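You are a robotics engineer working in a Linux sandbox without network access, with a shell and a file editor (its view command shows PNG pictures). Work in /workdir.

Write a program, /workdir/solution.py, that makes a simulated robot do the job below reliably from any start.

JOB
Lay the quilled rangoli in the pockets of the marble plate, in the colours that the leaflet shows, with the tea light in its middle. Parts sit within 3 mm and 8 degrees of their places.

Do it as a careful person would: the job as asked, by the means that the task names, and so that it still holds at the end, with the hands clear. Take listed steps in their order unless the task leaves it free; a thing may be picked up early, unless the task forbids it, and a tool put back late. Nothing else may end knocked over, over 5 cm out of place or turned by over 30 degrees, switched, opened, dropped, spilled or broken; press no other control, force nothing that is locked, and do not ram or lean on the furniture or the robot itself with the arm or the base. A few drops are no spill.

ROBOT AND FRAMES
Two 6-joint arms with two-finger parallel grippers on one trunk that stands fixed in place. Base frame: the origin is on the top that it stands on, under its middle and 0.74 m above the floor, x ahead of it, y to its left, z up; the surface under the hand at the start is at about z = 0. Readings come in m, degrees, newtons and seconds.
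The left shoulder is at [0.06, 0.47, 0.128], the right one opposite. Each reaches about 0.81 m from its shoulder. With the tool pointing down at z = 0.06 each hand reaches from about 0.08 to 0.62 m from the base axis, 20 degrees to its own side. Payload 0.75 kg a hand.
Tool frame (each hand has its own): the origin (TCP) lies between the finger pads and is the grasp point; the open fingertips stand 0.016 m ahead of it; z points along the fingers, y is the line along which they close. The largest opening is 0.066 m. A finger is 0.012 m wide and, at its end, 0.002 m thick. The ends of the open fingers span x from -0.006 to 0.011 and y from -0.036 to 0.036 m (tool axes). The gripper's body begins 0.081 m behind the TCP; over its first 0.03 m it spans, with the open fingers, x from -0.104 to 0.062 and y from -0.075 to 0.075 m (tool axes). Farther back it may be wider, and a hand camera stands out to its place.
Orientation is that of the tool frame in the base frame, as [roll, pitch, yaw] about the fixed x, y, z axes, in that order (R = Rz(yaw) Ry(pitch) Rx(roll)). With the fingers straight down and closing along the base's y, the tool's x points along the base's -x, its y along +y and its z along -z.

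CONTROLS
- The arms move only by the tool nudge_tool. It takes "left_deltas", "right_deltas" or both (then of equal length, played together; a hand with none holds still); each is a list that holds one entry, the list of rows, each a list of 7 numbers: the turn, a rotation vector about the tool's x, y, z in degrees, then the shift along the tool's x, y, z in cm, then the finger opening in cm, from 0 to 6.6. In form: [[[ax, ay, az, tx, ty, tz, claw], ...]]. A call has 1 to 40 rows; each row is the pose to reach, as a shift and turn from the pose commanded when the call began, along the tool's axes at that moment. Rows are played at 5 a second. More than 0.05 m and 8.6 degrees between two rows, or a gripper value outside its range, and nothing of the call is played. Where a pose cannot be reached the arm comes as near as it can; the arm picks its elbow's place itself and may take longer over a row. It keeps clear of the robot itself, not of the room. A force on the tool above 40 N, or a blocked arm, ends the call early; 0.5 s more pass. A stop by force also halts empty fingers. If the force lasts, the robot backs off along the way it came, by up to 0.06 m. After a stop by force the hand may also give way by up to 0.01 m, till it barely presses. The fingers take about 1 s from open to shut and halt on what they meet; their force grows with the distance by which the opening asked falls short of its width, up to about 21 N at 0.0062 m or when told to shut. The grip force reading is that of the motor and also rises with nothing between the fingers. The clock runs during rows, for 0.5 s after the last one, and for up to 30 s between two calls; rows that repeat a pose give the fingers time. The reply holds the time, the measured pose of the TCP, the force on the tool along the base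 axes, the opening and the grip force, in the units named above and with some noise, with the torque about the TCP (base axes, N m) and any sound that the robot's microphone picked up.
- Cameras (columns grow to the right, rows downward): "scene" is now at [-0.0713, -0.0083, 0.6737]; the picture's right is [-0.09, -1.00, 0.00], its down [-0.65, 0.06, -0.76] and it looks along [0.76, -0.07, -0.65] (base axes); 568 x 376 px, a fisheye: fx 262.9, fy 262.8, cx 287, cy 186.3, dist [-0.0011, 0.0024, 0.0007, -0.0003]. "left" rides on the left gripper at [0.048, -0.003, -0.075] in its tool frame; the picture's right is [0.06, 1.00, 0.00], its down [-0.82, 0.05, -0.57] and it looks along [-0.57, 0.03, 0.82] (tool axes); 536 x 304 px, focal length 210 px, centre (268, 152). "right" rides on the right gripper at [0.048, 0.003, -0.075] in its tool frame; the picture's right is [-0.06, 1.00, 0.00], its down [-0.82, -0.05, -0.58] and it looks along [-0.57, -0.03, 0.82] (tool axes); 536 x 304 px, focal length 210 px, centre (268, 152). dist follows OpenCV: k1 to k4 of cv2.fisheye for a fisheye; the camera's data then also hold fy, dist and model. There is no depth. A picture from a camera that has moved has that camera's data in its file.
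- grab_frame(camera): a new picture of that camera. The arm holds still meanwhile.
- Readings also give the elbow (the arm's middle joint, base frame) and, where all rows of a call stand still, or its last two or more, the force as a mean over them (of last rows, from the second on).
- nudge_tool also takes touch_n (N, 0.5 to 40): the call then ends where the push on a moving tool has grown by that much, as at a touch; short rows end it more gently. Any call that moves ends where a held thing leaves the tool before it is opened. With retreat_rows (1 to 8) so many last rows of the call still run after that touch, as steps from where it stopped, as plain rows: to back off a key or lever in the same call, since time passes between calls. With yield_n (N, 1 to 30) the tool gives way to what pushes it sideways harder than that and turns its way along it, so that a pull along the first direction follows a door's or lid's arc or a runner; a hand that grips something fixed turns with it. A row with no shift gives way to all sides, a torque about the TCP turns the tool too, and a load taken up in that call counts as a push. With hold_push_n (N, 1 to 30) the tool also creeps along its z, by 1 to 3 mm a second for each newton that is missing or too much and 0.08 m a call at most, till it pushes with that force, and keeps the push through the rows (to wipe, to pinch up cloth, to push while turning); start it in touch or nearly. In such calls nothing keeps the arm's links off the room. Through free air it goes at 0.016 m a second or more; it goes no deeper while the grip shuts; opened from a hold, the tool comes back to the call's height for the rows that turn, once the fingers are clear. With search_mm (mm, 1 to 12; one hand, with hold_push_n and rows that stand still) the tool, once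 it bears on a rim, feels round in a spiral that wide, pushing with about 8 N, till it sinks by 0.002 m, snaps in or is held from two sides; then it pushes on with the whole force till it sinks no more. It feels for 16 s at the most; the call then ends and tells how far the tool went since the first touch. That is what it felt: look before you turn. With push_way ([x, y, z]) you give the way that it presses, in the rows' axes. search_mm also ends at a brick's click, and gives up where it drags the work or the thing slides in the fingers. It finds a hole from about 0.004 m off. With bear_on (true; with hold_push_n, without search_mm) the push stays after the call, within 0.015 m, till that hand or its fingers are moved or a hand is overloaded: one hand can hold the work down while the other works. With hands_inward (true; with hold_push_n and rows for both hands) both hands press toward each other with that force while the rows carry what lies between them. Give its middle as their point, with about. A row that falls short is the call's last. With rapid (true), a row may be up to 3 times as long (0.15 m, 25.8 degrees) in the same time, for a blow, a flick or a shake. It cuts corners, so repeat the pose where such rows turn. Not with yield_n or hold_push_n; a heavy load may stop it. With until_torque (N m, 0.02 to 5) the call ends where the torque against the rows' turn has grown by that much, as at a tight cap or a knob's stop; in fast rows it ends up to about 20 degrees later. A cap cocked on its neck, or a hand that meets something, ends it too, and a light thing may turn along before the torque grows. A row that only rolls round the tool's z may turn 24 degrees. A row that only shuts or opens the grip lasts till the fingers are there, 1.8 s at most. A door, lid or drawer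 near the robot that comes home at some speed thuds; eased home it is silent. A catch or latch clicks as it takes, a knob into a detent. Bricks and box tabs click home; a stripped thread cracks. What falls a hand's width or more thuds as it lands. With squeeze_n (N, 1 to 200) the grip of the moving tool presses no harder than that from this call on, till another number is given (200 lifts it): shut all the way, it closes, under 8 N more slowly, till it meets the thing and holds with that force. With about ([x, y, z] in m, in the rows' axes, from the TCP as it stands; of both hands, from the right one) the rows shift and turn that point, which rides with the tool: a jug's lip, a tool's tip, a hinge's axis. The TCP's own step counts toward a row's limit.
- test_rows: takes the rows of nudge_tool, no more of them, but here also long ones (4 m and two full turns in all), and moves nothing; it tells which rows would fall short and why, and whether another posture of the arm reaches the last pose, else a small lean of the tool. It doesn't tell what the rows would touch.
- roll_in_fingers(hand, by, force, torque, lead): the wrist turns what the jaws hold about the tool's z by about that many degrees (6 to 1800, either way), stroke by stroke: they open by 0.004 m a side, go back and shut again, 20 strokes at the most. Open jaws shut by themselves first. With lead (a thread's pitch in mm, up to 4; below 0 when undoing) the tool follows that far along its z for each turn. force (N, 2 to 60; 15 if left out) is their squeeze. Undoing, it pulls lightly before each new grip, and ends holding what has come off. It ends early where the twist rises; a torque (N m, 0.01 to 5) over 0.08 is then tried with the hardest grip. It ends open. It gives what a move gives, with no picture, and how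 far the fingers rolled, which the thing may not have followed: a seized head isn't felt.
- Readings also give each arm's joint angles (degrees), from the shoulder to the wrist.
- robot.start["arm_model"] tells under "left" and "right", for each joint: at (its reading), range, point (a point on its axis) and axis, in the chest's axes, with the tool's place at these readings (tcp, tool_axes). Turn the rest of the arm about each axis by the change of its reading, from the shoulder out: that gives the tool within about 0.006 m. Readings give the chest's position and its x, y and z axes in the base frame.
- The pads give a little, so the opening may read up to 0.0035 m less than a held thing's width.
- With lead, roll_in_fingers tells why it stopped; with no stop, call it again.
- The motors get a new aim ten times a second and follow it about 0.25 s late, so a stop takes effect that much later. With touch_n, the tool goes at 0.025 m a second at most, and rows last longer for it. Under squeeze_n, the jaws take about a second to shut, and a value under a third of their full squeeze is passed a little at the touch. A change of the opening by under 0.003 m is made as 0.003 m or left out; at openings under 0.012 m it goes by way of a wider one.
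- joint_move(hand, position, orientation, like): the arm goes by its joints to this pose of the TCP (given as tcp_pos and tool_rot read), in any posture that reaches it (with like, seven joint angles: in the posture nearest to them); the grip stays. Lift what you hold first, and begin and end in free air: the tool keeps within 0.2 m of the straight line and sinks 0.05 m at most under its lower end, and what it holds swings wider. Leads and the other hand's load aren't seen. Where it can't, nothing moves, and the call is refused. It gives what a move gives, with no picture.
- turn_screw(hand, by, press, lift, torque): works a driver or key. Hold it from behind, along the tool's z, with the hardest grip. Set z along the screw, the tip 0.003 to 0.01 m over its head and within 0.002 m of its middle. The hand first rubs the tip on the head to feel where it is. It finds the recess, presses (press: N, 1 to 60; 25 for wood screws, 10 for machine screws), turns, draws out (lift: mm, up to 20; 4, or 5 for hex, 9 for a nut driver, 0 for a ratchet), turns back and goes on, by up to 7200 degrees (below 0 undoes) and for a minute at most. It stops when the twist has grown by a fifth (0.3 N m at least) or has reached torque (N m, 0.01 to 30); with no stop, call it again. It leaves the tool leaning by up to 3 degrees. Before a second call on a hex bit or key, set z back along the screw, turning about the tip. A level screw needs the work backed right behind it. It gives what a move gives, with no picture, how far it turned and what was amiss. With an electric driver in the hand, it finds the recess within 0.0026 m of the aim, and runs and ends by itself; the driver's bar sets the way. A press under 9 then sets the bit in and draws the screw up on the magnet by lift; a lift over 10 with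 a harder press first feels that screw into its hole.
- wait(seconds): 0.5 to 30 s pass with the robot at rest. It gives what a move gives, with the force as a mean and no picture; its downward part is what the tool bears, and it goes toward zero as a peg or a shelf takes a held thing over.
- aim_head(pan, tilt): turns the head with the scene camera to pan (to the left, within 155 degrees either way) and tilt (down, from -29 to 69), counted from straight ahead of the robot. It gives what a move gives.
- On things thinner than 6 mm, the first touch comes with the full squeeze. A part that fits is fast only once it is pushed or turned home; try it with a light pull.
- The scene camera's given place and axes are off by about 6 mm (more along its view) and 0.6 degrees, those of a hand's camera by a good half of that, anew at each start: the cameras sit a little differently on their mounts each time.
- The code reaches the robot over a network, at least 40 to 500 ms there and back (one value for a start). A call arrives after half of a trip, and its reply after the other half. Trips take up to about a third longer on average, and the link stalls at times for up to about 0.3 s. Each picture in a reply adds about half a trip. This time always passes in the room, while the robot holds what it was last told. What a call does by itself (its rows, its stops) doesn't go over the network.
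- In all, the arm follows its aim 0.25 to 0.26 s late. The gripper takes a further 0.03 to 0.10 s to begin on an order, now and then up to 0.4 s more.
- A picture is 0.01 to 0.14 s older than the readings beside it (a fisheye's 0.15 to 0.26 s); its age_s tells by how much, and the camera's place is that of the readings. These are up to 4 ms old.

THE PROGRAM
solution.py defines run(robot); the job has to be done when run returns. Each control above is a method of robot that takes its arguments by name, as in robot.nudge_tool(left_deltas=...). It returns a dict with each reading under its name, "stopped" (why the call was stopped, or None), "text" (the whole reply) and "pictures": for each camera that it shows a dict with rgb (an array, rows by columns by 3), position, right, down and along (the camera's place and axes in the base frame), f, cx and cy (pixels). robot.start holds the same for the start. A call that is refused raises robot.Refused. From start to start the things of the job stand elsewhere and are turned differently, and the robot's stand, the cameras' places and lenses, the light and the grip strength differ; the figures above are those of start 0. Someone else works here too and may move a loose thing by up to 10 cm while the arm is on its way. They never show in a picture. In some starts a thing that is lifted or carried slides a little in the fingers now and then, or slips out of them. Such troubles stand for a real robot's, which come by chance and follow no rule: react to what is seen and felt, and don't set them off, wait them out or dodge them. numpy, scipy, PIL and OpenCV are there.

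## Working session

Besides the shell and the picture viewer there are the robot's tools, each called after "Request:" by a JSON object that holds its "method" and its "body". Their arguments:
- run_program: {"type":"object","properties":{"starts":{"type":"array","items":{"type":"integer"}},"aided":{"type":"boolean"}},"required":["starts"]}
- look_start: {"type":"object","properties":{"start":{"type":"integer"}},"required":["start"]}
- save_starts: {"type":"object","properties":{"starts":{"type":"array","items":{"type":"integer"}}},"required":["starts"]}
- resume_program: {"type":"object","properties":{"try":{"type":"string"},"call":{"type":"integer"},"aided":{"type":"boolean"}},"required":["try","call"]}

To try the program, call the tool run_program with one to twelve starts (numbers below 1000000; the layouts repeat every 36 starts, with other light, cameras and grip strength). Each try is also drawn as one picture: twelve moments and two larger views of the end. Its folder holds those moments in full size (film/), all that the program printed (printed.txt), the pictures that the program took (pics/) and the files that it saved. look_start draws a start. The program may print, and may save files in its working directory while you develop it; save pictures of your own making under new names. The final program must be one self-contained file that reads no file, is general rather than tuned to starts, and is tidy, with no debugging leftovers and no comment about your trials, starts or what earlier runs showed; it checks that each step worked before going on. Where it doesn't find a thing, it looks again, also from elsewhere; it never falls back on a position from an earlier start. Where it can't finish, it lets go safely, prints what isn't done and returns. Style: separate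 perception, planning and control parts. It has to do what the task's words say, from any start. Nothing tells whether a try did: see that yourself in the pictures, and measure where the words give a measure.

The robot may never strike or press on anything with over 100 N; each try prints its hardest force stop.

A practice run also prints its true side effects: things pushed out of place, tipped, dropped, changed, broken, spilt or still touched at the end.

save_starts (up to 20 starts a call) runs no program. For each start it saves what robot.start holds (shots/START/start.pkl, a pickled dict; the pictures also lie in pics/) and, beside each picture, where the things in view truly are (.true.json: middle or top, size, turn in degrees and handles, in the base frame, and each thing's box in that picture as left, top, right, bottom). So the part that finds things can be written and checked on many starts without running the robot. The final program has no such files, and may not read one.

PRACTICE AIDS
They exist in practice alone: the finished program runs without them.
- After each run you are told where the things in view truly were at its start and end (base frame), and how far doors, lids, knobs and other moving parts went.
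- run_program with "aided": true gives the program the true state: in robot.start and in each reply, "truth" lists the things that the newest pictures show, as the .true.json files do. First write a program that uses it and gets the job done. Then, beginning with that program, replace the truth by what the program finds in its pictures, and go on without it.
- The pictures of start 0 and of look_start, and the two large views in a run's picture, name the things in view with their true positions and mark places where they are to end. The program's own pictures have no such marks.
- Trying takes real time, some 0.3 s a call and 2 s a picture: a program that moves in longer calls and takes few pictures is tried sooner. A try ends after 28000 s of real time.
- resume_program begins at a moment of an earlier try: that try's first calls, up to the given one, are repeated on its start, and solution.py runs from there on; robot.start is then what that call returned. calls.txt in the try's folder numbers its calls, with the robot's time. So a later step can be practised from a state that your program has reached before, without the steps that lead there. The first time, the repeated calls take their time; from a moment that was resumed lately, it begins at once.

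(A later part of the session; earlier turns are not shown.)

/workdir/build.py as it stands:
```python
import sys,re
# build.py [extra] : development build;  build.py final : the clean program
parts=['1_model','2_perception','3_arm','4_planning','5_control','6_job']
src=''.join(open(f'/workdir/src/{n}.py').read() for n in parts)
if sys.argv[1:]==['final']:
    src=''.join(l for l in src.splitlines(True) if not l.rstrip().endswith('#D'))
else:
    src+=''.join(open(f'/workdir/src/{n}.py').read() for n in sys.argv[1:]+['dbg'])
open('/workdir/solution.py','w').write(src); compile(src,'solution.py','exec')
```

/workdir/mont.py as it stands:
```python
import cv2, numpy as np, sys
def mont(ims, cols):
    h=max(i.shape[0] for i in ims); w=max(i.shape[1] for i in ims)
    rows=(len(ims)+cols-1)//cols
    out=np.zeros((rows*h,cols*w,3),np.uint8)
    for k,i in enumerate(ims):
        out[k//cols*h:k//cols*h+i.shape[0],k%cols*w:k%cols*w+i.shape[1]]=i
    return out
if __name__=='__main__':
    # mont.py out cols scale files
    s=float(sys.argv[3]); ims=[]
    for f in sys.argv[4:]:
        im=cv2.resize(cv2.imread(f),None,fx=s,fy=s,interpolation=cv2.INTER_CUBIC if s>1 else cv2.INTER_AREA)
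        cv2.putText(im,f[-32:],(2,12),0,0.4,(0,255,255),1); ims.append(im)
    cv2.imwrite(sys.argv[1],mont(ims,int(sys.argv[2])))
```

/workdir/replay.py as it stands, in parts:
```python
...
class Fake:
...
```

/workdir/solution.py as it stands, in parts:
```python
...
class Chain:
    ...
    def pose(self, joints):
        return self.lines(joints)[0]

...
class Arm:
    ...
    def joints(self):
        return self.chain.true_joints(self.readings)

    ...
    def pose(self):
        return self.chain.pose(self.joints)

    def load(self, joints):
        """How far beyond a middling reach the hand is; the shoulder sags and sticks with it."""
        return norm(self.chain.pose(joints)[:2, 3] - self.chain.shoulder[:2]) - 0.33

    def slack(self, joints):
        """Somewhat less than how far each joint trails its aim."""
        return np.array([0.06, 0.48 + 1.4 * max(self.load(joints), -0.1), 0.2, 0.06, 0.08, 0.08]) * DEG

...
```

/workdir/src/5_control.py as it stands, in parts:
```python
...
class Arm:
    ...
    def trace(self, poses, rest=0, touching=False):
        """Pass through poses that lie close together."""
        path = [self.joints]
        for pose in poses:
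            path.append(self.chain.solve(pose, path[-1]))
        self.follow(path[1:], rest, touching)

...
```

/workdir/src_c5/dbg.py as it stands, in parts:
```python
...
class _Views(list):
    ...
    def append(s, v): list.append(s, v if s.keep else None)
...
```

```bash
cd /workdir && cat pics.py; awk '/\|v7[5-9]\]|\|v8[0-9]\]|\|v9[0-5]\]/' runs/022_start52/trace.txt | grep -v settle | cut -c1-150
```

```text
import sys,glob,cv2
from mont import mont
ims=[]
for a in sys.argv[1:]:
    r,vs=a.split(':'); F=sorted(glob.glob(f'runs/{r}/pics/*.png'))[3:]
    for v in vs.split(','):
        im=cv2.imread(F[int(v)]); im=cv2.resize(im,(536,304)); cv2.putText(im,f'{r} {v}',(4,14),0,.5,(0,255,255),1); ims.append(im)
cv2.imwrite('v/a.png',mont(ims,3 if len(ims)>4 else 2))
[362|v75] plate 237 0.96 -0.09 [ 0.01 -0.   -0.15  0.1  -0.07  0.01]
[362|v75]   face 0.8416108 [-0.58 -0.59 -0.47 -0.98  1.4  -0.1 ]
[362|v75] CHECK green leaf [-0.21 -0.34 -0.48 -0.98  1.4  -0.1 ] tilt 1.71
[363|v75] == green leaf [447.59 377.69   2.  ] pocket 8 left 0.36 0.00 
[365|v76] inspect green leaf 0.84 88 1.00 0.00 [447.81 378.51   3.91  -0.02   0.02  86.45]
[365|v76] room 29.16
[367|v77] inspect green leaf 0.89 75 0.85 0.13 [447.88 378.43   3.75  -0.02   0.03  86.62]
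[367|v77] room 30.18
[371|v77] grip 17.90 [ 0.05 -0.24  0.43  0.07  0.    0.35]
[375|v78]   face 0.9070011 [-1.44 -0.38 -0.1   0.27  2.77 -0.05]
[375|v78]   face 0.8871265 [ 0.08  0.03  0.05 -0.    0.07 -0.  ]
[375|v78] held [-0.64 -0.42  0.05 -0.    0.07 -0.04] y 0.44 w 17.90
[375|v78] plate 129 1.00 -0.06 [ 0.07 -0.4   0.42  0.04 -0.07 -0.06]
[376|v78]   down [ 1.22 -0.37 13.75 -0.08 -0.16 -0.26]
[377|v78]   trim [ 0.3  -0.15  8.81  0.22 -0.09  0.19]
[378|v78]   trim [-1.21 -0.38  7.32  0.02  0.1   0.21]
[379|v78]   trim [-0.48  0.67  5.31 -0.01  0.09 -0.06]
[380|v78]   press [-0.77  0.21  1.23 -0.34  0.37 -0.1 ] [0. 0.]
[381|v78]   circle [-1.22 -0.31  0.02 -0.36  0.27 -0.39] [ 0.54 -0.14]
[385|v79] plate 232 0.96 -0.08 [ 0.22  0.1   0.56  0.1  -0.07  0.06]
[385|v79]   face 0.7988041 [-0.91  0.12 -0.11  1.52 -5.66  0.27]
[385|v79] CHECK green leaf [-2.38 -0.29 -0.19  1.52 -5.66  0.27] tilt 5.86
[385|v79] REJECTED
[390|v79] grip 17.90 [-0.26 -0.32  0.48 -0.07  0.4   0.  ]
[398|v79] == green leaf [272.18 423.18   2.  ] pocket 8 left 0.45 0.00 
[400|v80] inspect green leaf 0.84 77 0.88 -0.31 [272.57 422.03   3.88  -0.02   0.01  79.15]
[400|v80] room 25.58
[402|v81] inspect green leaf 0.88 76 0.86 -0.13 [272.5  422.     3.63   0.02   0.04  78.83]
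[402|v81] room 28.06
[406|v81] grip 17.90 [-0.1  -1.07  1.09  0.06  0.15  0.06]
[410|v82]   face 0.9150496 [-1.32 -0.45 -0.2  -1.51  2.4   0.45]
[410|v82]   face 0.89568824 [ 0.13 -0.    0.05 -0.01  0.07  0.23]
[410|v82] held [-0.56 -0.06  0.05 -0.01  0.07  0.64] y 0.06 w 17.90
[410|v82] plate 144 1.00 -0.06 [-0.33  0.06  0.38  0.11 -0.04  0.02]
[411|v82]   down [-0.17  0.21 11.58  0.11  0.04 -0.12]
[412|v82]   trim [ 0.09  0.53  8.96  0.    0.03 -0.09]
[413|v82]   trim [-0.37 -0.04  6.07 -0.02  0.02 -0.16]
[414|v82]   press [-0.54 -0.55 -0.21 -0.15  0.18 -0.08] [0. 0.]
[418|v83] plate 230 0.96 -0.08 [ 0.19 -0.02  0.59  0.11 -0.1  -0.05]
[418|v83]   face 0.8371414 [-0.83 -0.43 -1.21  0.31 -0.34  0.21]
[418|v83] CHECK green leaf [-0.92 -0.51 -1.21  0.31 -0.34  0.21] tilt 0.45
[419|v83] == green leaf [447.88 378.43   3.75] pocket 7 left 0.53 0.00 
[421|v84] inspect green leaf 0.84 85 0.97 -0.12 [448.96 380.12   3.85   0.01   0.05  86.22]
[421|v84] room 28.12
[423|v85] inspect green leaf 0.88 77 0.88 0.08 [448.71 379.68   4.07   0.03   0.1   86.15]
[423|v85] room 28.10
[427|v85] grip 17.90 [ 0.57  0.21  0.67 -0.14  0.11 -0.11]
[431|v86]   face 0.8947725 [-0.8  -0.13 -0.69  0.69  2.42 -0.18]
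[431|v86]   face 0.8824359 [0.39 0.03 0.02 0.   0.03 0.11]
[431|v86] held [ 0.23 -0.28  0.02  0.    0.03 -0.05] y 0.24 w 17.90
[431|v86] plate 93 1.00 -0.04 [-0.44 -0.06  0.6   0.07 -0.1  -0.01]
[432|v86]   down [-0.73 -0.37 12.32  0.06  0.05  0.17]
[433|v86]   trim [-0.01  0.49  8.34  0.26  0.07  0.01]
[434|v86]   trim [ 0.3  -0.97  5.43 -0.33 -0.13 -0.17]
[435|v86]   trim [ 0.81 -1.54  3.31 -0.24 -0.01 -0.24]
[436|v86]   press [ 0.34 -0.87  2.62 -0.16 -0.02  0.17] [0. 0.]
[437|v86]   circle [-0.84 -0.05  0.15 -0.14 -0.1   0.08] [-0.24  0.61]
[441|v87] plate 115 1.00 -0.05 [-0.19 -0.02  0.4   0.1  -0.12  0.02]
[441|v87]   face 0.78384304 [-1.05  0.48 -0.18  1.13 -5.01 -0.8 ]
[441|v87] CHECK green leaf [-2.36  0.19 -0.24  1.13 -5.01 -0.8 ] tilt 5.13
[441|v87] REJECTED
[448|v87] grip 17.90 [ 0.21  0.36  1.05 -0.01  0.11  0.  ]
[455|v87] == green leaf [448.71 379.68   4.07] pocket 7 left 0.53 0.00 
[457|v88] inspect green leaf 0.85 88 1.00 0.03 [446.95 380.61   3.9   -0.05  -0.    86.19]
[457|v88] room 30.59
[459|v89] inspect green leaf 0.87 82 0.93 0.22 [446.91 380.58   3.71  -0.08  -0.01  86.16]
[459|v89] room 30.12
[462|v89] grip 17.90 [-0.08 -0.05  0.76  0.03 -0.18  0.07]
[466|v90]   face 0.89086473 [-2.22 -0.18 -0.31  0.17  3.11  0.79]
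[466|v90]   face 0.8651635 [ 0.2   0.02  0.05 -0.    0.07  0.04]
[466|v90] held [-1.21 -0.2   0.05 -0.01  0.07  0.83] y 0.22 w 17.90
[466|v90] plate 89 1.00 -0.09 [ 0.    0.19  0.66  0.07 -0.1   0.02]
[467|v90]   down [-0.35  0.25 11.56 -0.1  -0.06  0.01]
[468|v90]   trim [-0.16  0.24  8.86 -0.11 -0.05  0.04]
[469|v90]   trim [ 0.15  0.61  7.16 -0.11 -0.05 -0.04]
[470|v90]   trim [-0.07  0.48  5.63  0.08  0.16  0.09]
[471|v90]   press [ 0.56 -0.42  1.68  0.29  0.1  -0.16] [0. 0.]
[472|v90]   circle [-0.63  0.12  0.07  0.19  0.1  -0.05] [-0.39  0.3 ]
[476|v91] plate 110 0.99 -0.04 [ 0.02 -0.04  0.32  0.06 -0.18 -0.01]
[476|v91]   face 0.8160288 [-0.76  0.04  0.24  0.48 -5.61 -0.19]
[476|v91] CHECK green leaf [-2.23 -0.08  0.16  0.48 -5.61 -0.19] tilt 5.63
[476|v91] REJECTED
[484|v91] grip 17.90 [ 0.03  0.51  0.88 -0.15 -0.06 -0.05]
[491|v91] == green leaf [446.91 380.58   3.71] pocket 7 left 0.53 0.00 
[493|v92] inspect green leaf 0.86 86 0.98 -0.00 [448.36 381.61   3.91  -0.04   0.    86.69]
[493|v92] room 29.20
[495|v93] inspect green leaf 0.88 78 0.89 0.03 [448.17 381.24   4.    -0.05   0.01  86.68]
[495|v93] room 29.20
[499|v93] grip 17.90 [-0.07  0.73  1.07 -0.04  0.01  0.11]
[503|v94]   face 0.90338427 [-1.61 -0.13 -0.61  0.29  2.88 -0.24]
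[503|v94]   face 0.8856172 [ 0.36  0.02  0.03 -0.    0.05  0.18]
[503|v94] held [-0.5  -0.19  0.03 -0.    0.05 -0.06] y 0.19 w 17.90
[503|v94] plate 94 1.00 -0.03 [-0.14  0.04  0.52  0.04 -0.17  0.01]
[504|v94]   down [-0.41  0.31 12.03 -0.11  0.02  0.15]
[505|v94]   trim [-0.25  0.07  8.23 -0.13  0.03  0.29]
[506|v94]   trim [ 0.56 -0.25  5.9  -0.19 -0.24 -0.29]
[507|v94]   trim [-0.23  0.36  4.59  0.18 -0.04  0.14]
[508|v94]   press [-0.7  -0.21 -0.26 -0.02  0.08  0.09] [0. 0.]
[512|v95] plate 108 1.00 -0.02 [ 0.09  0.05  0.38  0.11 -0.2   0.11]
[512|v95]   face 0.8223259 [-0.71  0.44 -1.01  0.55 -0.83  0.5 ]
[512|v95] CHECK green leaf [-0.93  0.29 -1.01  0.55 -0.83  0.5 ] tilt 1.00
[513|v95] == green leaf [ 273.48 -218.99    2.  ] pocket 11 right 1.08 -8.00 
```

```bash
cd /workdir && cat > t50.py <<'E'
import glob,re,numpy as np,sys
rows=[]
for f in sorted(glob.glob('runs/0*/trace.txt')):
    if int(f.split('/')[1][:3])<int(sys.argv[1]): continue
    L=open(f).read().split('\n')
    for i,l in enumerate(L):
        m=re.search(r'CHECK ([a-z ]+?) \[(.*)\] tilt ([\d.]+)',l)
        if m: rows.append((m.group(1),np.array(m.group(2).split(),float),float(m.group(3)),'REJECTED' in L[i+1],f.split('/')[1],l[:12]))
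print(len(rows))
for sh in ('holder','petal','leaf','coil','light'):
    R=[r for r in rows if sh in r[0]]
    A=np.array([np.r_[np.hypot(*r[1][:2]),r[1][2],r[2]] for r in R if not r[3]])
    print(sh,len(A),'xy',np.percentile(A[:,0],[50,95,100]).round(1),'z',np.percentile(A[:,1],[0,5,50,95,100]).round(1),'tilt',np.percentile(A[:,2],[50,95,100]).round(1))
    for r in R:
        if r[3]: print('    rej',r[4],r[5],r[1].round(1),r[2])
E
python3 t50.py 14
```

```text
Traceback (most recent call last):
  File "/workdir/t50.py", line 8, in <module>
    if m: rows.append((m.group(1),np.array(m.group(2).split(),float),float(m.group(3)),'REJECTED' in L[i+1],f.split('/')[1],l[:12]))
                                  ~~~~~~~~^^^^^^^^^^^^^^^^^^^^^^^^^^
ValueError: could not convert string to float: ']'
```

```bash
cd /workdir && ls runs/022_start52/pics | head -8; ls runs/022_start52/pics | tail -4; python3 - <<'E'
import glob,cv2,numpy as np
F=sorted(glob.glob('runs/022_start52/pics/*.png'))
# last review view and an early view showing the leaflet
a=cv2.imread(F[-2]); print(F[-2],a.shape)
best=None
for f in F[3:20]:
    im=cv2.imread(f); print(f,im.shape)
E
```

```text
000_left.json
000_left.png
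000_right.json
000_right.png
000_scene.json
000_scene.png
009_scene.json
009_scene.png
829_left.json
829_left.png
831_left.json
831_left.png
runs/022_start52/pics/829_left.png (304, 536, 3)
runs/022_start52/pics/009_scene.png (376, 568, 3)
runs/022_start52/pics/011_left.png (304, 536, 3)
runs/022_start52/pics/014_left.png (304, 536, 3)
runs/022_start52/pics/016_left.png (304, 536, 3)
runs/022_start52/pics/019_left.png (304, 536, 3)
runs/022_start52/pics/021_left.png (304, 536, 3)
runs/022_start52/pics/024_left.png (304, 536, 3)
runs/022_start52/pics/026_left.png (304, 536, 3)
runs/022_start52/pics/031_right.png (304, 536, 3)
runs/022_start52/pics/034_right.png (304, 536, 3)
runs/022_start52/pics/036_right.png (304, 536, 3)
runs/022_start52/pics/039_right.png (304, 536, 3)
runs/022_start52/pics/041_right.png (304, 536, 3)
runs/022_start52/pics/044_right.png (304, 536, 3)
runs/022_start52/pics/046_right.png (304, 536, 3)
runs/022_start52/pics/051_scene.png (376, 568, 3)
runs/022_start52/pics/053_left.png (304, 536, 3)
```

```bash
cd /workdir && sed -i "s/m=re.search(r'CHECK (\[a-z \]+?) \\\\\[(.\*)\\\\\] tilt/m=re.search(r'CHECK ([a-z ]+?) \\\\[([^]]*)\\\\] tilt/" t50.py && grep -n "re.search" t50.py; python3 t50.py 14; python3 - <<'E'
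import glob,cv2,numpy as np
from mont import mont
d='runs/022_start52/pics/'
ims=[cv2.imread(d+n) for n in ('011_left.png','031_right.png','829_left.png','831_left.png')]
cv2.imwrite('v/a.png',cv2.resize(mont(ims,2),None,fx=1.5,fy=1.5,interpolation=cv2.INTER_CUBIC))
E
```

```text
7:        m=re.search(r'CHECK ([a-z ]+?) \[([^]]*)\] tilt ([\d.]+)',l)
268
holder 14 xy [0.6 1.3 1.6] z [-2.4 -2.3 -0.3  0.1  0.2] tilt [0.5 0.8 1.2]
petal 77 xy [0.6 1.1 1.6] z [-2.4 -1.7 -0.2  0.7  1.9] tilt [0.5 1.4 5.4]
    rej 020_start8 [494|v109] C [ 0.2 -0.3  1.4 -0.2  5.9 -0.8] 5.86
    rej 022_start52 [199|v49] CH [ 1.8  0.9  2.2 -0.5 -1.  -0.4] 1.13
    rej 022_start52 [235|v53] CH [ 2.3 -0.1  3.4  3.3  4.6  0.7] 5.61
leaf 80 xy [0.6 1.6 2.7] z [-2.6 -1.9 -0.5  0.9  1.4] tilt [0.8 5.5 8.2]
    rej 019_start33 [272|v61] CH [-0.3  0.1  1.   0.   5.9  0.9] 5.92
    rej 021_start8 [433|v87] CH [-2.2  2.3  0.3 -9.2 -4.7 -0.3] 10.38
    rej 021_start8 [562|v107] C [-1.5  1.9  1.4 -6.4 -5.7 -1.6] 8.56
    rej 021_start9 [342|v81] CH [ 0.2 -0.6  1.7 -0.4  5.5 -1.6] 5.48
    rej 022_start39 [265|v65] CH [-0.6  0.5  1.8 -1.6  7.8  0.7] 8.0
    rej 022_start52 [385|v79] CH [-2.4 -0.3 -0.2  1.5 -5.7  0.3] 5.86
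    rej 022_start52 [441|v87] CH [-2.4  0.2 -0.2  1.1 -5.  -0.8] 5.13
    rej 022_start52 [476|v91] CH [-2.2 -0.1  0.2  0.5 -5.6 -0.2] 5.63
coil 76 xy [0.6 1.1 1.4] z [-2.4 -1.6 -0.2  1.   2. ] tilt [0.8 2.1 3. ]
light 10 xy [0.8 1.7 2. ] z [-1.2 -1.1 -0.9 -0.4 -0.3] tilt [0.8 2.3 2.6]
```

View /workdir/v/a.png

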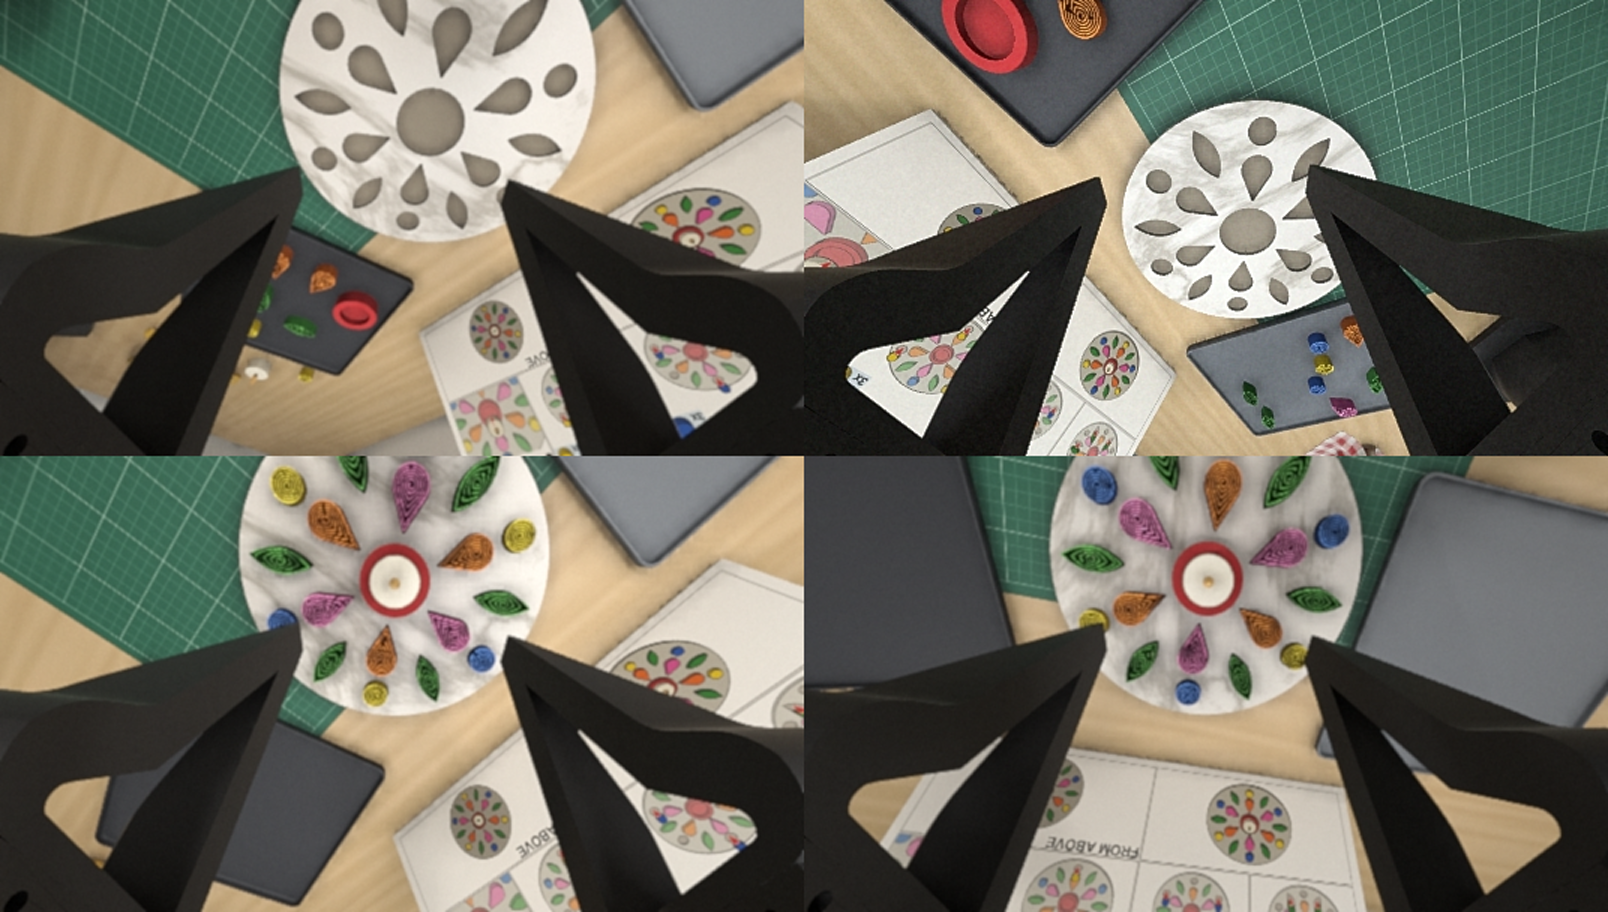

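```bash
cd /workdir && grep -h -A2 -E "CHECK.*tilt ([3-9]|[1-9][0-9])\." runs/01[4-9]*/trace.txt runs/02*/trace.txt | cut -c1-110 | grep -v settle | paste -sd' ' | sed 's/ -- /\n/g' | sed -E 's/\[[0-9]+\|v[0-9]+\] //g; s/  +/ /g' | cut -c1-200
```

```text
CHECK orange petal [ 0.1 -0.05 0.56 0.95 5.3 -0.1 ] tilt 5.38
CHECK green leaf [-1.48 -0.42 -0.38 1.79 -5.31 -0.15] tilt 5.60
CHECK green leaf [-1.79 -1.98 -0.79 6.36 -5.12 0.99] tilt 8.16
CHECK green leaf [-2.13 -0.09 -1.07 0.86 -5.43 -0.21] tilt 5.49
CHECK green leaf [-1.77 0.04 -0.43 0.72 -6.91 -1.88] tilt 6.95
CHECK green leaf [-2.09 -0.3 -1.13 0.6 -5.56 -0.75] tilt 5.59
CHECK yellow coil [ 0.53 -0.55 -0.18 0.72 4.14 -0.03] dip [-4.06 0.75] tilt 4.20
CHECK yellow coil [ 0.5 -0.9 -0.4 -1.21 4.92 0.05] dip [-4.95 -1.04] tilt 5.06
CHECK yellow coil [ 0.07 -0.51 -0.69 -0.71 4.49 0.03] dip [-4.55 -0.44] tilt 4.55
CHECK yellow coil [-0.86 -0.38 -0.14 1.48 4.42 -0.06] dip [-4.39 1.69] tilt 4.66
CHECK yellow coil [ 0.2 -0.35 -0.87 1.08 5.21 -0.05] dip [-5.19 1.17] tilt 5.33
CHECK yellow coil [ 0.49 -0.7 -0.7 0.21 4.8 -0.01] dip [-4.83 0.46] tilt 4.80
CHECK yellow coil [ 0.5 -0.72 -0.75 1.83 5.98 -0.1 ] dip [-5.86 2.26] tilt 6.25
CHECK yellow coil [ 0.66 -0.47 -0.54 0.49 4.76 -0.02] dip [-4.73 0.53] tilt 4.79
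CHECK yellow coil [ 1.1 -0.24 -0.63 1.18 2.92 -0.03] dip [-2.92 1.18] tilt 3.15 == tea light [ 515.26 -295.98 2. ] pocket 19 right 6.73 -21.00 inspect tea light 0.87 90 1.00 -0.64 [ 515.43 -296.09 -0.
CHECK green leaf [ 1.01 -0.52 1.36 1.61 5.29 -0.57] dip [-5.29 1.6 ] tilt 5.53
CHECK green leaf [ 1.71 -0.42 1.12 2.29 7.09 1.23] dip [-7.1 2.15] tilt 7.46
CHECK blue coil [-0.57 1.18 1.04 -3.7 -1.39 -0.04] dip [-3.85 0.81] tilt 3.95
CHECK holder [ 0.44 1.45 2.4 5.46 -0.7 0.03] dip [5.07 2.09] tilt 5.50
CHECK green leaf [-0.26 0.08 1.05 0.02 5.92 0.89] tilt 5.92 REJECTED
CHECK pink petal [ 0.25 -0.34 1.38 -0.2 5.86 -0.75] tilt 5.86 REJECTED
CHECK green leaf [-2.2 2.26 0.29 -9.24 -4.73 -0.32] tilt 10.38 REJECTED
CHECK green leaf [-1.46 1.9 1.41 -6.36 -5.73 -1.65] tilt 8.56 REJECTED
CHECK green leaf [ 0.16 -0.56 1.72 -0.36 5.47 -1.59] tilt 5.48 REJECTED
CHECK green leaf [-0.55 0.49 1.83 -1.6 7.84 0.7 ] tilt 8.00 REJECTED
CHECK yellow coil [ 0.29 -0.59 0.51 -2.92 -0.87 -0.02] tilt 3.05 == yellow coil [ 508.25 -260.9 2. ] pocket 16 None inf 0.00 overview 0.90 [357. 45. 14. 0. 0. -4.]
CHECK orange petal [ 2.3 -0.14 3.42 3.27 4.55 0.69] tilt 5.61 REJECTED
CHECK green leaf [-2.38 -0.29 -0.19 1.52 -5.66 0.27] tilt 5.86 REJECTED
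CHECK green leaf [-2.36 0.19 -0.24 1.13 -5.01 -0.8 ] tilt 5.13 REJECTED
CHECK green leaf [-2.23 -0.08 0.16 0.48 -5.61 -0.19] tilt 5.63 REJECTED
```

```bash
cd /workdir && cat replay.py; cat t42.py | head -40
```

```text
import pickle,sys,os
class End(BaseException): pass
class Fake:
    class Refused(Exception): pass
    replay=True
    def __init__(s,d): s.start,s.calls=pickle.load(open(d+'/log.pkl','rb')); s.i=0
    def __getattr__(s,n):
        def f(**k):
            if s.i>=len(s.calls) or s.calls[s.i][0]!=n: raise End(s.i)
            s.i+=1; r=s.calls[s.i-1][2]
            if isinstance(r,str): raise s.Refused(r)
            return r
        return f
def replay(d,src=None):
    g={}; exec(compile(open(src or d+'/solution.py').read(),'sol','exec'),g)
    try: g['run'](Fake(d))
    except End as e: print('replay ended at',e)
    return g
def overlay(v,scale=2,box=None):
    import cv2,numpy as np
    im=(v.raw[:,:,::-1]*255).astype(np.uint8).copy()
    e=cv2.morphologyEx(v.hidden,cv2.MORPH_GRADIENT,np.ones((2,2),np.uint8))>0; im[e]=(255,255,0)
    im=cv2.resize(im,None,fx=scale,fy=scale,interpolation=cv2.INTER_CUBIC)
    for m,t,g in getattr(v,'dbg',[]):
        for a,b,c in zip(m,t,g):
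            cv2.circle(im,tuple((((a+.5)*scale-.5)*16).astype(int)),16,(0,255,0) if c else (0,0,255),-1,cv2.LINE_AA,4)
    if box: im=im[box[1]*scale:box[3]*scale,box[0]*scale:box[2]*scale]
    return im
import pickle,sys
exec(open('solution.py').read())
start,calls=pickle.load(open(f'runs/{sys.argv[1]}/log.pkl','rb'))
for i in range(int(sys.argv[2]),int(sys.argv[3])):
    n,k,r=calls[i]
    if n in('nudge_tool','joint_move') and not isinstance(r,str):
        h='left' if 'left_deltas' in k or k.get('hand')=='left' else 'right'
        txt=r['text'].split('\n')[0][:170]
        print(i,n[:5],h[0],len(k.get(h+'_deltas',[[]])[0]),np.array(r[h+'_tcp_pos'])*1e3,np.round(r[h+'_joint angles']),txt)
```

```bash
cd /workdir && cat > t51.py <<'E'
import sys,pickle,numpy as np
from replay import Fake,End
d='runs/'+sys.argv[1]
g={}; exec(compile(open(d+'/solution.py').read(),'sol','exec'),g)
A=g['Arm']; old=A.follow; R=[]
def follow(s,path,rest=0,touching=False):
    b=dict(hand=s.hand,rest=rest,touch=touching,j0=s.joints.copy(),lag0=s.readings-s.aim,sag0=s.sag.copy(),path=np.array(path),claw=s.claw,call=len(g['CALLS']))
    old(s,path,rest,touching)
    b.update(j1=s.joints.copy(),lag1=s.readings-s.aim,load=s.load(s.joints),slack=s.slack(s.joints),miss=s.pose[:3,3]-s.chain.pose(path[-1])[:3,3])
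    R.append(b)
A.follow=follow
try: g['run'](Fake(d))
except End as e: print('end',e)
pickle.dump(R,open(f'v/follow_{sys.argv[1]}.pkl','wb')); print(len(R))
E
(python3 t51.py 022_start52; python3 t51.py 022_start69) & (python3 t51.py 022_start39; python3 t51.py 022_start47); wait
```

```text
The rangoli is laid.
444
The rangoli is laid.
562
The rangoli is laid.
392
The rangoli is laid.
371
```

```bash
cd /workdir && cat > t52.py <<'E'
import pickle,numpy as np,glob
np.set_printoptions(precision=2,suppress=True,linewidth=200)
D=np.pi/180
for f in sorted(glob.glob('v/follow_*.pkl')):
    R=pickle.load(open(f,'rb'))
    for h in('left','right'):
        out=[]
        for j in (0,1,2):
            rows=[]
            for a,b in zip(R,R[1:]):
                if b['hand']!=h or a['hand']!=h or a['touch'] or b['touch'] or not a['rest'] or not b['rest']: continue
                da,db=a['path'][-1][j]-(a['path'][-2][j] if len(a['path'])>1 else a['j0'][j]),b['path'][-1][j]-b['j0'][j]
                ma,mb=a['j1'][j]-a['j0'][j],b['j1'][j]-b['j0'][j]
                if da*db<0 and abs(ma)>0.08*D and abs(mb)>0.08*D and ma*mb<0 and abs(db)<3*D:
                    band=-np.sign(db)*(b['lag1'][j]-a['lag1'][j])/2
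                    rows.append((band/b['slack'][j],b['load'],band/D))
            rows=np.array(rows).reshape(-1,3)
            out.append(f"j{j} n{len(rows)} "+(str(np.percentile(rows[:,0],[15,50,85])) if len(rows) else ''))
            if j==1 and len(rows): far=rows[rows[:,1]>0.15]; out.append(f'(far n{len(far)} {np.median(far[:,0]) if len(far) else 0:.2f})')
        print(f[9:-4],h,*out)
E
python3 t52.py
```

```text
022_start39 left j0 n5 [-1.15  1.02  1.89] j1 n2 [0.36 0.65 0.94] (far n0 0.00) j2 n4 [1.18 1.59 1.66]
022_start39 right j0 n4 [0.11 0.76 1.41] j1 n3 [0.91 1.09 1.19] (far n1 0.83) j2 n8 [0.49 1.03 1.57]
022_start47 left j0 n7 [-0.87  0.66  2.01] j1 n5 [0.84 0.94 1.07] (far n2 0.83) j2 n4 [1.42 1.57 1.7 ]
022_start47 right j0 n7 [0.76 1.21 2.95] j1 n2 [1.1  1.13 1.16] (far n0 0.00) j2 n6 [0.89 0.93 1.5 ]
022_start52 left j0 n8 [-0.64  0.4   1.54] j1 n10 [0.91 1.05 1.1 ] (far n8 1.04) j2 n16 [-0.1   0.84  2.11]
022_start52 right j0 n5 [0.71 1.74 2.81] j1 n2 [0.91 0.98 1.05] (far n2 0.98) j2 n13 [0.75 1.46 2.44]
022_start69 left j0 n6 [0.13 1.18 2.56] j1 n2 [0.79 0.92 1.05] (far n1 0.73) j2 n2 [1.38 1.85 2.31]
022_start69 right j0 n2 [1.45 1.61 1.77] j1 n4 [0.95 1.04 1.13] (far n3 1.00) j2 n2 [-0.44 -0.19  0.06]
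```

```bash
cd /workdir && cat > t53.py <<'E'
import pickle,numpy as np,sys
np.set_printoptions(precision=2,suppress=True,linewidth=200)
D=np.pi/180
R=pickle.load(open(f'v/follow_{sys.argv[1]}.pkl','rb'))
for b in R:
    if int(sys.argv[2])<=b['call']<=int(sys.argv[3]):
        k=[0,1,2,4]
        print(b['call'],'want',(b['path'][-1]-b['j0'])[k]/D,'got',(b['j1']-b['j0'])[k]/D,'lag',b['lag1'][k]/D,'sag0',b['sag0'][k]/D,'miss',b['miss']*1e3)
print(b['slack']/D)
E
python3 t53.py 022_start52 255 261; python3 t53.py 022_start52 274 281; python3 t53.py 022_start52 432 437
```

```text
256 want [-0.03  0.08  1.39 -1.39] got [ 0.01  0.05  2.03 -1.98] lag [-0.01  0.55  0.7  -0.19] sag0 [0.   1.51 0.26 0.32] miss [-0.93  0.1  -3.02]
257 want [-0.04  0.03 -0.64  0.59] got [-0.03  0.27 -1.24  1.16] lag [0.07 0.79 0.5  0.21] sag0 [ 0.    1.47  0.9  -0.27] miss [-0.25 -0.13  0.45]
258 want [-0.01  0.26  1.94 -2.41] got [ 0.01 -0.09  2.5  -2.82] lag [ 0.1   0.2   0.67 -0.04] sag0 [0.01 1.47 0.3  0.29] miss [-0.13  0.25  0.85]
259 want [-0.02  0.35 -0.56  0.41] got [-0.04  0.44 -0.34  0.4 ] lag [ 0.08  0.29  1.29 -0.21] sag0 [ 0.04  1.12  0.87 -0.12] miss [-0.27  1.   -2.46]
260 want [ 0.01 -0.09 -0.23  0.01] got [ 0.03 -0.02 -1.52  0.86] lag [ 0.1   2.12 -0.    0.64] sag0 [ 0.04  1.12  1.09 -0.13] miss [ 0.86 -1.96  6.47]
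261 want [ 0.   -0.53 -2.04  2.57] got [ 0.02 -0.2  -1.26  1.96] lag [0.12 2.46 0.78 0.03] sag0 [ 0.04  1.2  -0.2   0.72] miss [-0.75  1.13 -8.03]
[0.06 0.34 0.2  0.06 0.08 0.08]
275 want [ 0.02  0.54  0.95 -0.62] got [ 0.    0.8   1.04 -0.43] lag [-0.12  0.25  0.75 -0.07] sag0 [-0.04  0.93  0.86 -0.33] miss [-0.39  1.29 -3.7 ]
276 want [ 0.02 -0.26 -0.09 -0.18] got [ 0.1  -0.45 -0.15 -0.4 ] lag [-0.04  1.91  1.09 -0.28] sag0 [-0.06  1.17  0.95 -0.15] miss [-0.03 -1.32  2.82]
277 want [-0.08  0.69  1.4  -1.63] got [-0.02  0.33  1.61 -1.74] lag [ 0.06 -0.11  0.96 -0.23] sag0 [-0.06  1.18  0.95 -0.2 ] miss [-0.33 -0.31  2.83]
278 want [-0.06  0.36 -0.21  0.11] got [ 0.01  0.64 -0.25  0.22] lag [ 0.12  0.17  1.31 -0.29] sag0 [-0.    0.81  1.16 -0.31] miss [-0.65  0.43 -3.  ]
279 want [-0.06 -0.28  0.04 -0.1 ] got [ 0.   -0.1  -0.04  0.31] lag [0.18 2.2  0.87 0.18] sag0 [ 0.06  1.09  1.16 -0.31] miss [-1.49  0.8  -1.97]
280 want [-0.07 -0.18  0.08 -0.41] got [-0.01 -0.47  0.11 -0.73] lag [ 0.24  1.91  0.9  -0.13] sag0 [0.12 1.27 1.07 0.1 ] miss [ 0.11 -1.49  3.55]
281 want [ 0.   -0.61 -1.9   2.51] got [-0.16 -0.55 -2.1   2.86] lag [0.08 2.26 1.07 0.06] sag0 [ 0.18  1.28  1.07 -0.21] miss [1.16 1.03 0.2 ]
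[0.06 0.34 0.2  0.06 0.08 0.08]
432 want [ 0.08  0.37  0.16 -0.46] got [ 0.1   0.28  0.35 -0.82] lag [-0.18  0.06  0.41 -0.21] sag0 [-0.13  0.83  0.42  0.07] miss [ 0.17 -0.36 -0.15]
433 want [-0.01  0.21 -0.08  0.14] got [-0.02  0.39 -0.07  0.3 ] lag [-0.19  0.25  0.63 -0.21] sag0 [-0.13  0.75  0.42 -0.29] miss [-0.65  0.59 -1.58]
434 want [ 0.01 -0.06  0.11 -0.4 ] got [ 0.07 -0.04  0.52 -0.6 ] lag [-0.12  1.45  0.64 -0.41] sag0 [-0.13  0.74  0.43 -0.29] miss [-1.43  0.83 -2.12]
435 want [-0.07  0.46  0.   -0.68] got [-0.05  0.14 -0.11 -0.11] lag [-0.05 -0.22  0.53  0.16] sag0 [-0.13  0.77  0.84 -0.49] miss [-0.7   0.54  3.12]
436 want [-0.02  0.47 -0.06 -0.56] got [-0.14  0.41 -0.21 -0.2 ] lag [-0.19  0.04  0.9  -0.21] sag0 [-0.13  0.77  0.84 -0.49] miss [0.25 0.86 1.15]
[0.06 0.34 0.2  0.06 0.08 0.08]
```

```bash
cd /workdir && cp -r src src_c6 && python3 build.py final && awk 'length>100{print FILENAME":"FNR":"length": "$0}' solution.py | cut -d: -f2- ; wc -l solution.py; python3 - <<'E'
import ast,collections,re
s=open('/workdir/solution.py').read(); t=ast.parse(s)
names=set()
for n in ast.walk(t):
    if isinstance(n,(ast.FunctionDef,ast.ClassDef)): names.add(n.name)
    if isinstance(n,ast.Name) and isinstance(n.ctx,ast.Store): names.add(n.id)
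    if isinstance(n,ast.Attribute) and isinstance(n.ctx,ast.Store): names.add(n.attr)
print('once:',[n for n in names if len(re.findall(r'\b'+n+r'\b',s))<2])
for f in ast.walk(t):
    if isinstance(f,ast.FunctionDef):
        st={n.id for n in ast.walk(f) if isinstance(n,ast.Name) and isinstance(n.ctx,ast.Store)}|{a.arg for a in f.args.args}
        ld={n.id for n in ast.walk(f) if isinstance(n,ast.Name) and isinstance(n.ctx,ast.Load)}
        u=st-ld-{'_','self'}
        if u: print(f.name,u)
print('no doc:',[f.name for f in ast.walk(t) if isinstance(f,(ast.FunctionDef,ast.ClassDef)) and not ast.get_docstring(f)])
E
cat > t54.py <<'E'
import glob,re,numpy as np
Y={}
for f in glob.glob('runs/02*/trace.txt')+glob.glob('runs/019*/trace.txt'):
    L=open(f).read().split('\n')
    for i,l in enumerate(L):
        m=re.search(r'CHECK \w* ?(petal|leaf) \[([^]]*)\] tilt ([\d.]+)',l)
        if m and 'REJ' not in L[i+1]: Y.setdefault(m.group(1),[]).append(abs(float(m.group(2).split()[5])))
for k,v in Y.items(): print(k,len(v),np.percentile(v,[50,95,100]))
E
python3 t54.py
```

```text
515:104:         slopes = np.array([(pixels(step + unit) - pixels(step)).mean(0) for unit in np.eye(6)[:2] * MM])
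555:104:     """Whether a part is down in its pocket; on the pocket's edge it would tilt nearly twice as much."""
621:104:     return view.sample(view.colour(kind), pixels[None])[0][seen].mean() if seen.mean() > 0.6 else np.nan
648:102:         return cv2.morphologyEx((mask & chart.seen).astype(np.uint8), cv2.MORPH_OPEN, np.ones((3, 3)))
755:101:             joints[0] += self.axes[0, 2] * wrap(np.arctan2(*wanted[1::-1]) - np.arctan2(*now[1::-1]))
779:102:         return -np.hstack([screws(axes, points, thing), np.vstack([turns[3:], 0 * turns[3:]]), turns])
822:101: TIPPING = 47 * DEG                          # slant at which a part falls from its side onto its face
841:105: GUARDED = box_points(((-2, 7), 40, (14, 14)), ((-23, 25), 61, (-53, -53)), ((-104, -40), 28, (-81, -81)))
899:106:         return sum(norm(points + share * shift - part.crowd[::3, :2], axis=2).min() for share in (0.5, 1))
954:104:         margin = min(*(joints - chain.limits[:, 0]), *(chain.limits[:, 1] - joints), joints[WRIST_BEND])
959:111:                 + max(0, (35 * DEG - margin) / (15 * DEG)) ** 2 + 0.5 * joints[3] ** 2 + 0.15 * joints[5] ** 2)
995:102:         pairings = ([*zip(range(count), order)] for order in permutations(range(len(pockets)), count))
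1010:102:                     cost = first.cost + penalty + self.move(between, plate @ pocket.seat, pocket).cost
1026:111:         pinch = self.easiest(hand, [tool_at(edge, facing + turn, 0, TIPS) for turn in (-np.pi / 2, np.pi / 2)])
1076:101:                 first, second = (frame(share * (hub - pose[:3, 3])) @ pose for pose in (start, goal))
1133:103:         return np.array([0.06, 0.48 + 1.4 * max(self.load(joints), -0.1), 0.2, 0.06, 0.08, 0.08]) * DEG
1177:112:                 rows.append([*(step[3:] / DEG).tolist(), *(step[:3] * 100).tolist(), round(self.claw * 100, 3)])
1226:101:         angles = np.array([np.arctan2(turn[2, 1], turn[2, 2]), -np.arcsin(turn[2, 0]), yaw_of(pose)])
1252:102: CALIBRATION_VIEWS = [(0.27, 0, 0), (0.24, 85, 15), (0.17, 40, -15), (0.17, -40, 20), (0.22, -90, -10)]
1256:103: RELAY_SPOTS = [(x, y) for y in (0, 0.06, -0.06, 0.12, -0.12, 0.18, -0.18) for x in (0.17, 0.125, 0.38)]
1399:104:         plate = max((nearest, nearest @ level(yaw=np.copysign(60 * DEG, turn))), key=lambda pose: round(
1450:108:                 if self.planner.in_work_area(part.pose[:3, 3]) and all(t.score < part.score for t in twins):
1573:104:             cramped = planned.crowd is None and room_beside(part, move.pick_turn) < FINGER_ROOM + 2 * MM
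1589:102:         """Take hold of a part, with this gap beside it for the open fingers; tells whether it did."""
1593:101:         if self.pinch(arm, tool, (span(shape, 0)[1], width + shape.height * slant(part, turn)), gap):
1613:101:         height = max(TRAY_RIM + MM - apply(grip_on(part.pose, shape, move.pick_turn, 0), TIPS)[2], 0)
1650:108:         tool, room = grip_on(part.pose, shape, move.pick_turn, move.lean), room_beside(part, move.pick_turn)
1652:110:         tries = [(np.clip(room - 5.5 * MM, 3 * MM, 7 * MM), lowest), (6 * MM, max(4.5 * MM, lowest + 2 * MM))]
1676:114:         slanted = raised(slanted, 2 * MM - apply(slanted @ inv(arm.pose) @ part.pose, corners(shape))[:, 2].min())
1943 solution.py
once: ['run']
no doc: ['level', 'apply', 'yaw_of', 'tilt_of', 'wrap', 'outline', 'circle', 'lens', 'on_plate', 'corners', 'flame_seen', 'face_of', 'leaflet_corners', 'read_pose', 'raised', 'finger_cost', 'same_part', 'run', '__init__', '__init__', 'balance', 'project', 'sample', 'visible', 'hide_part', 'hide_fingers', '__init__', 'draw', 'template', 'shadow', 'template', 'silhouette', 'pixels', 'likeness', 'shifted', 'refined', 'pose_at', 'misses', 'solid', '__init__', 'pose', 'true_joints', 'camera', 'gap', '__init__', 'set_leaflet', 'widen_ball', 'clearance', 'grip_cost', 'parking', '__init__', 'take_readings', 'joints', 'pose', 'play', 'set_claw', '__init__', 'park', 'missing', 'view_of', 'forget', 'bare_spots', '__init__', 'let_go', 'put_back', 'do_step', 'do', 'gap', 'margin', 'detours', 'known', 'offset']
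petal 52 [0.165 1.068 1.53 ]
leaf 52 [0.3    1.0565 1.49  ]
```

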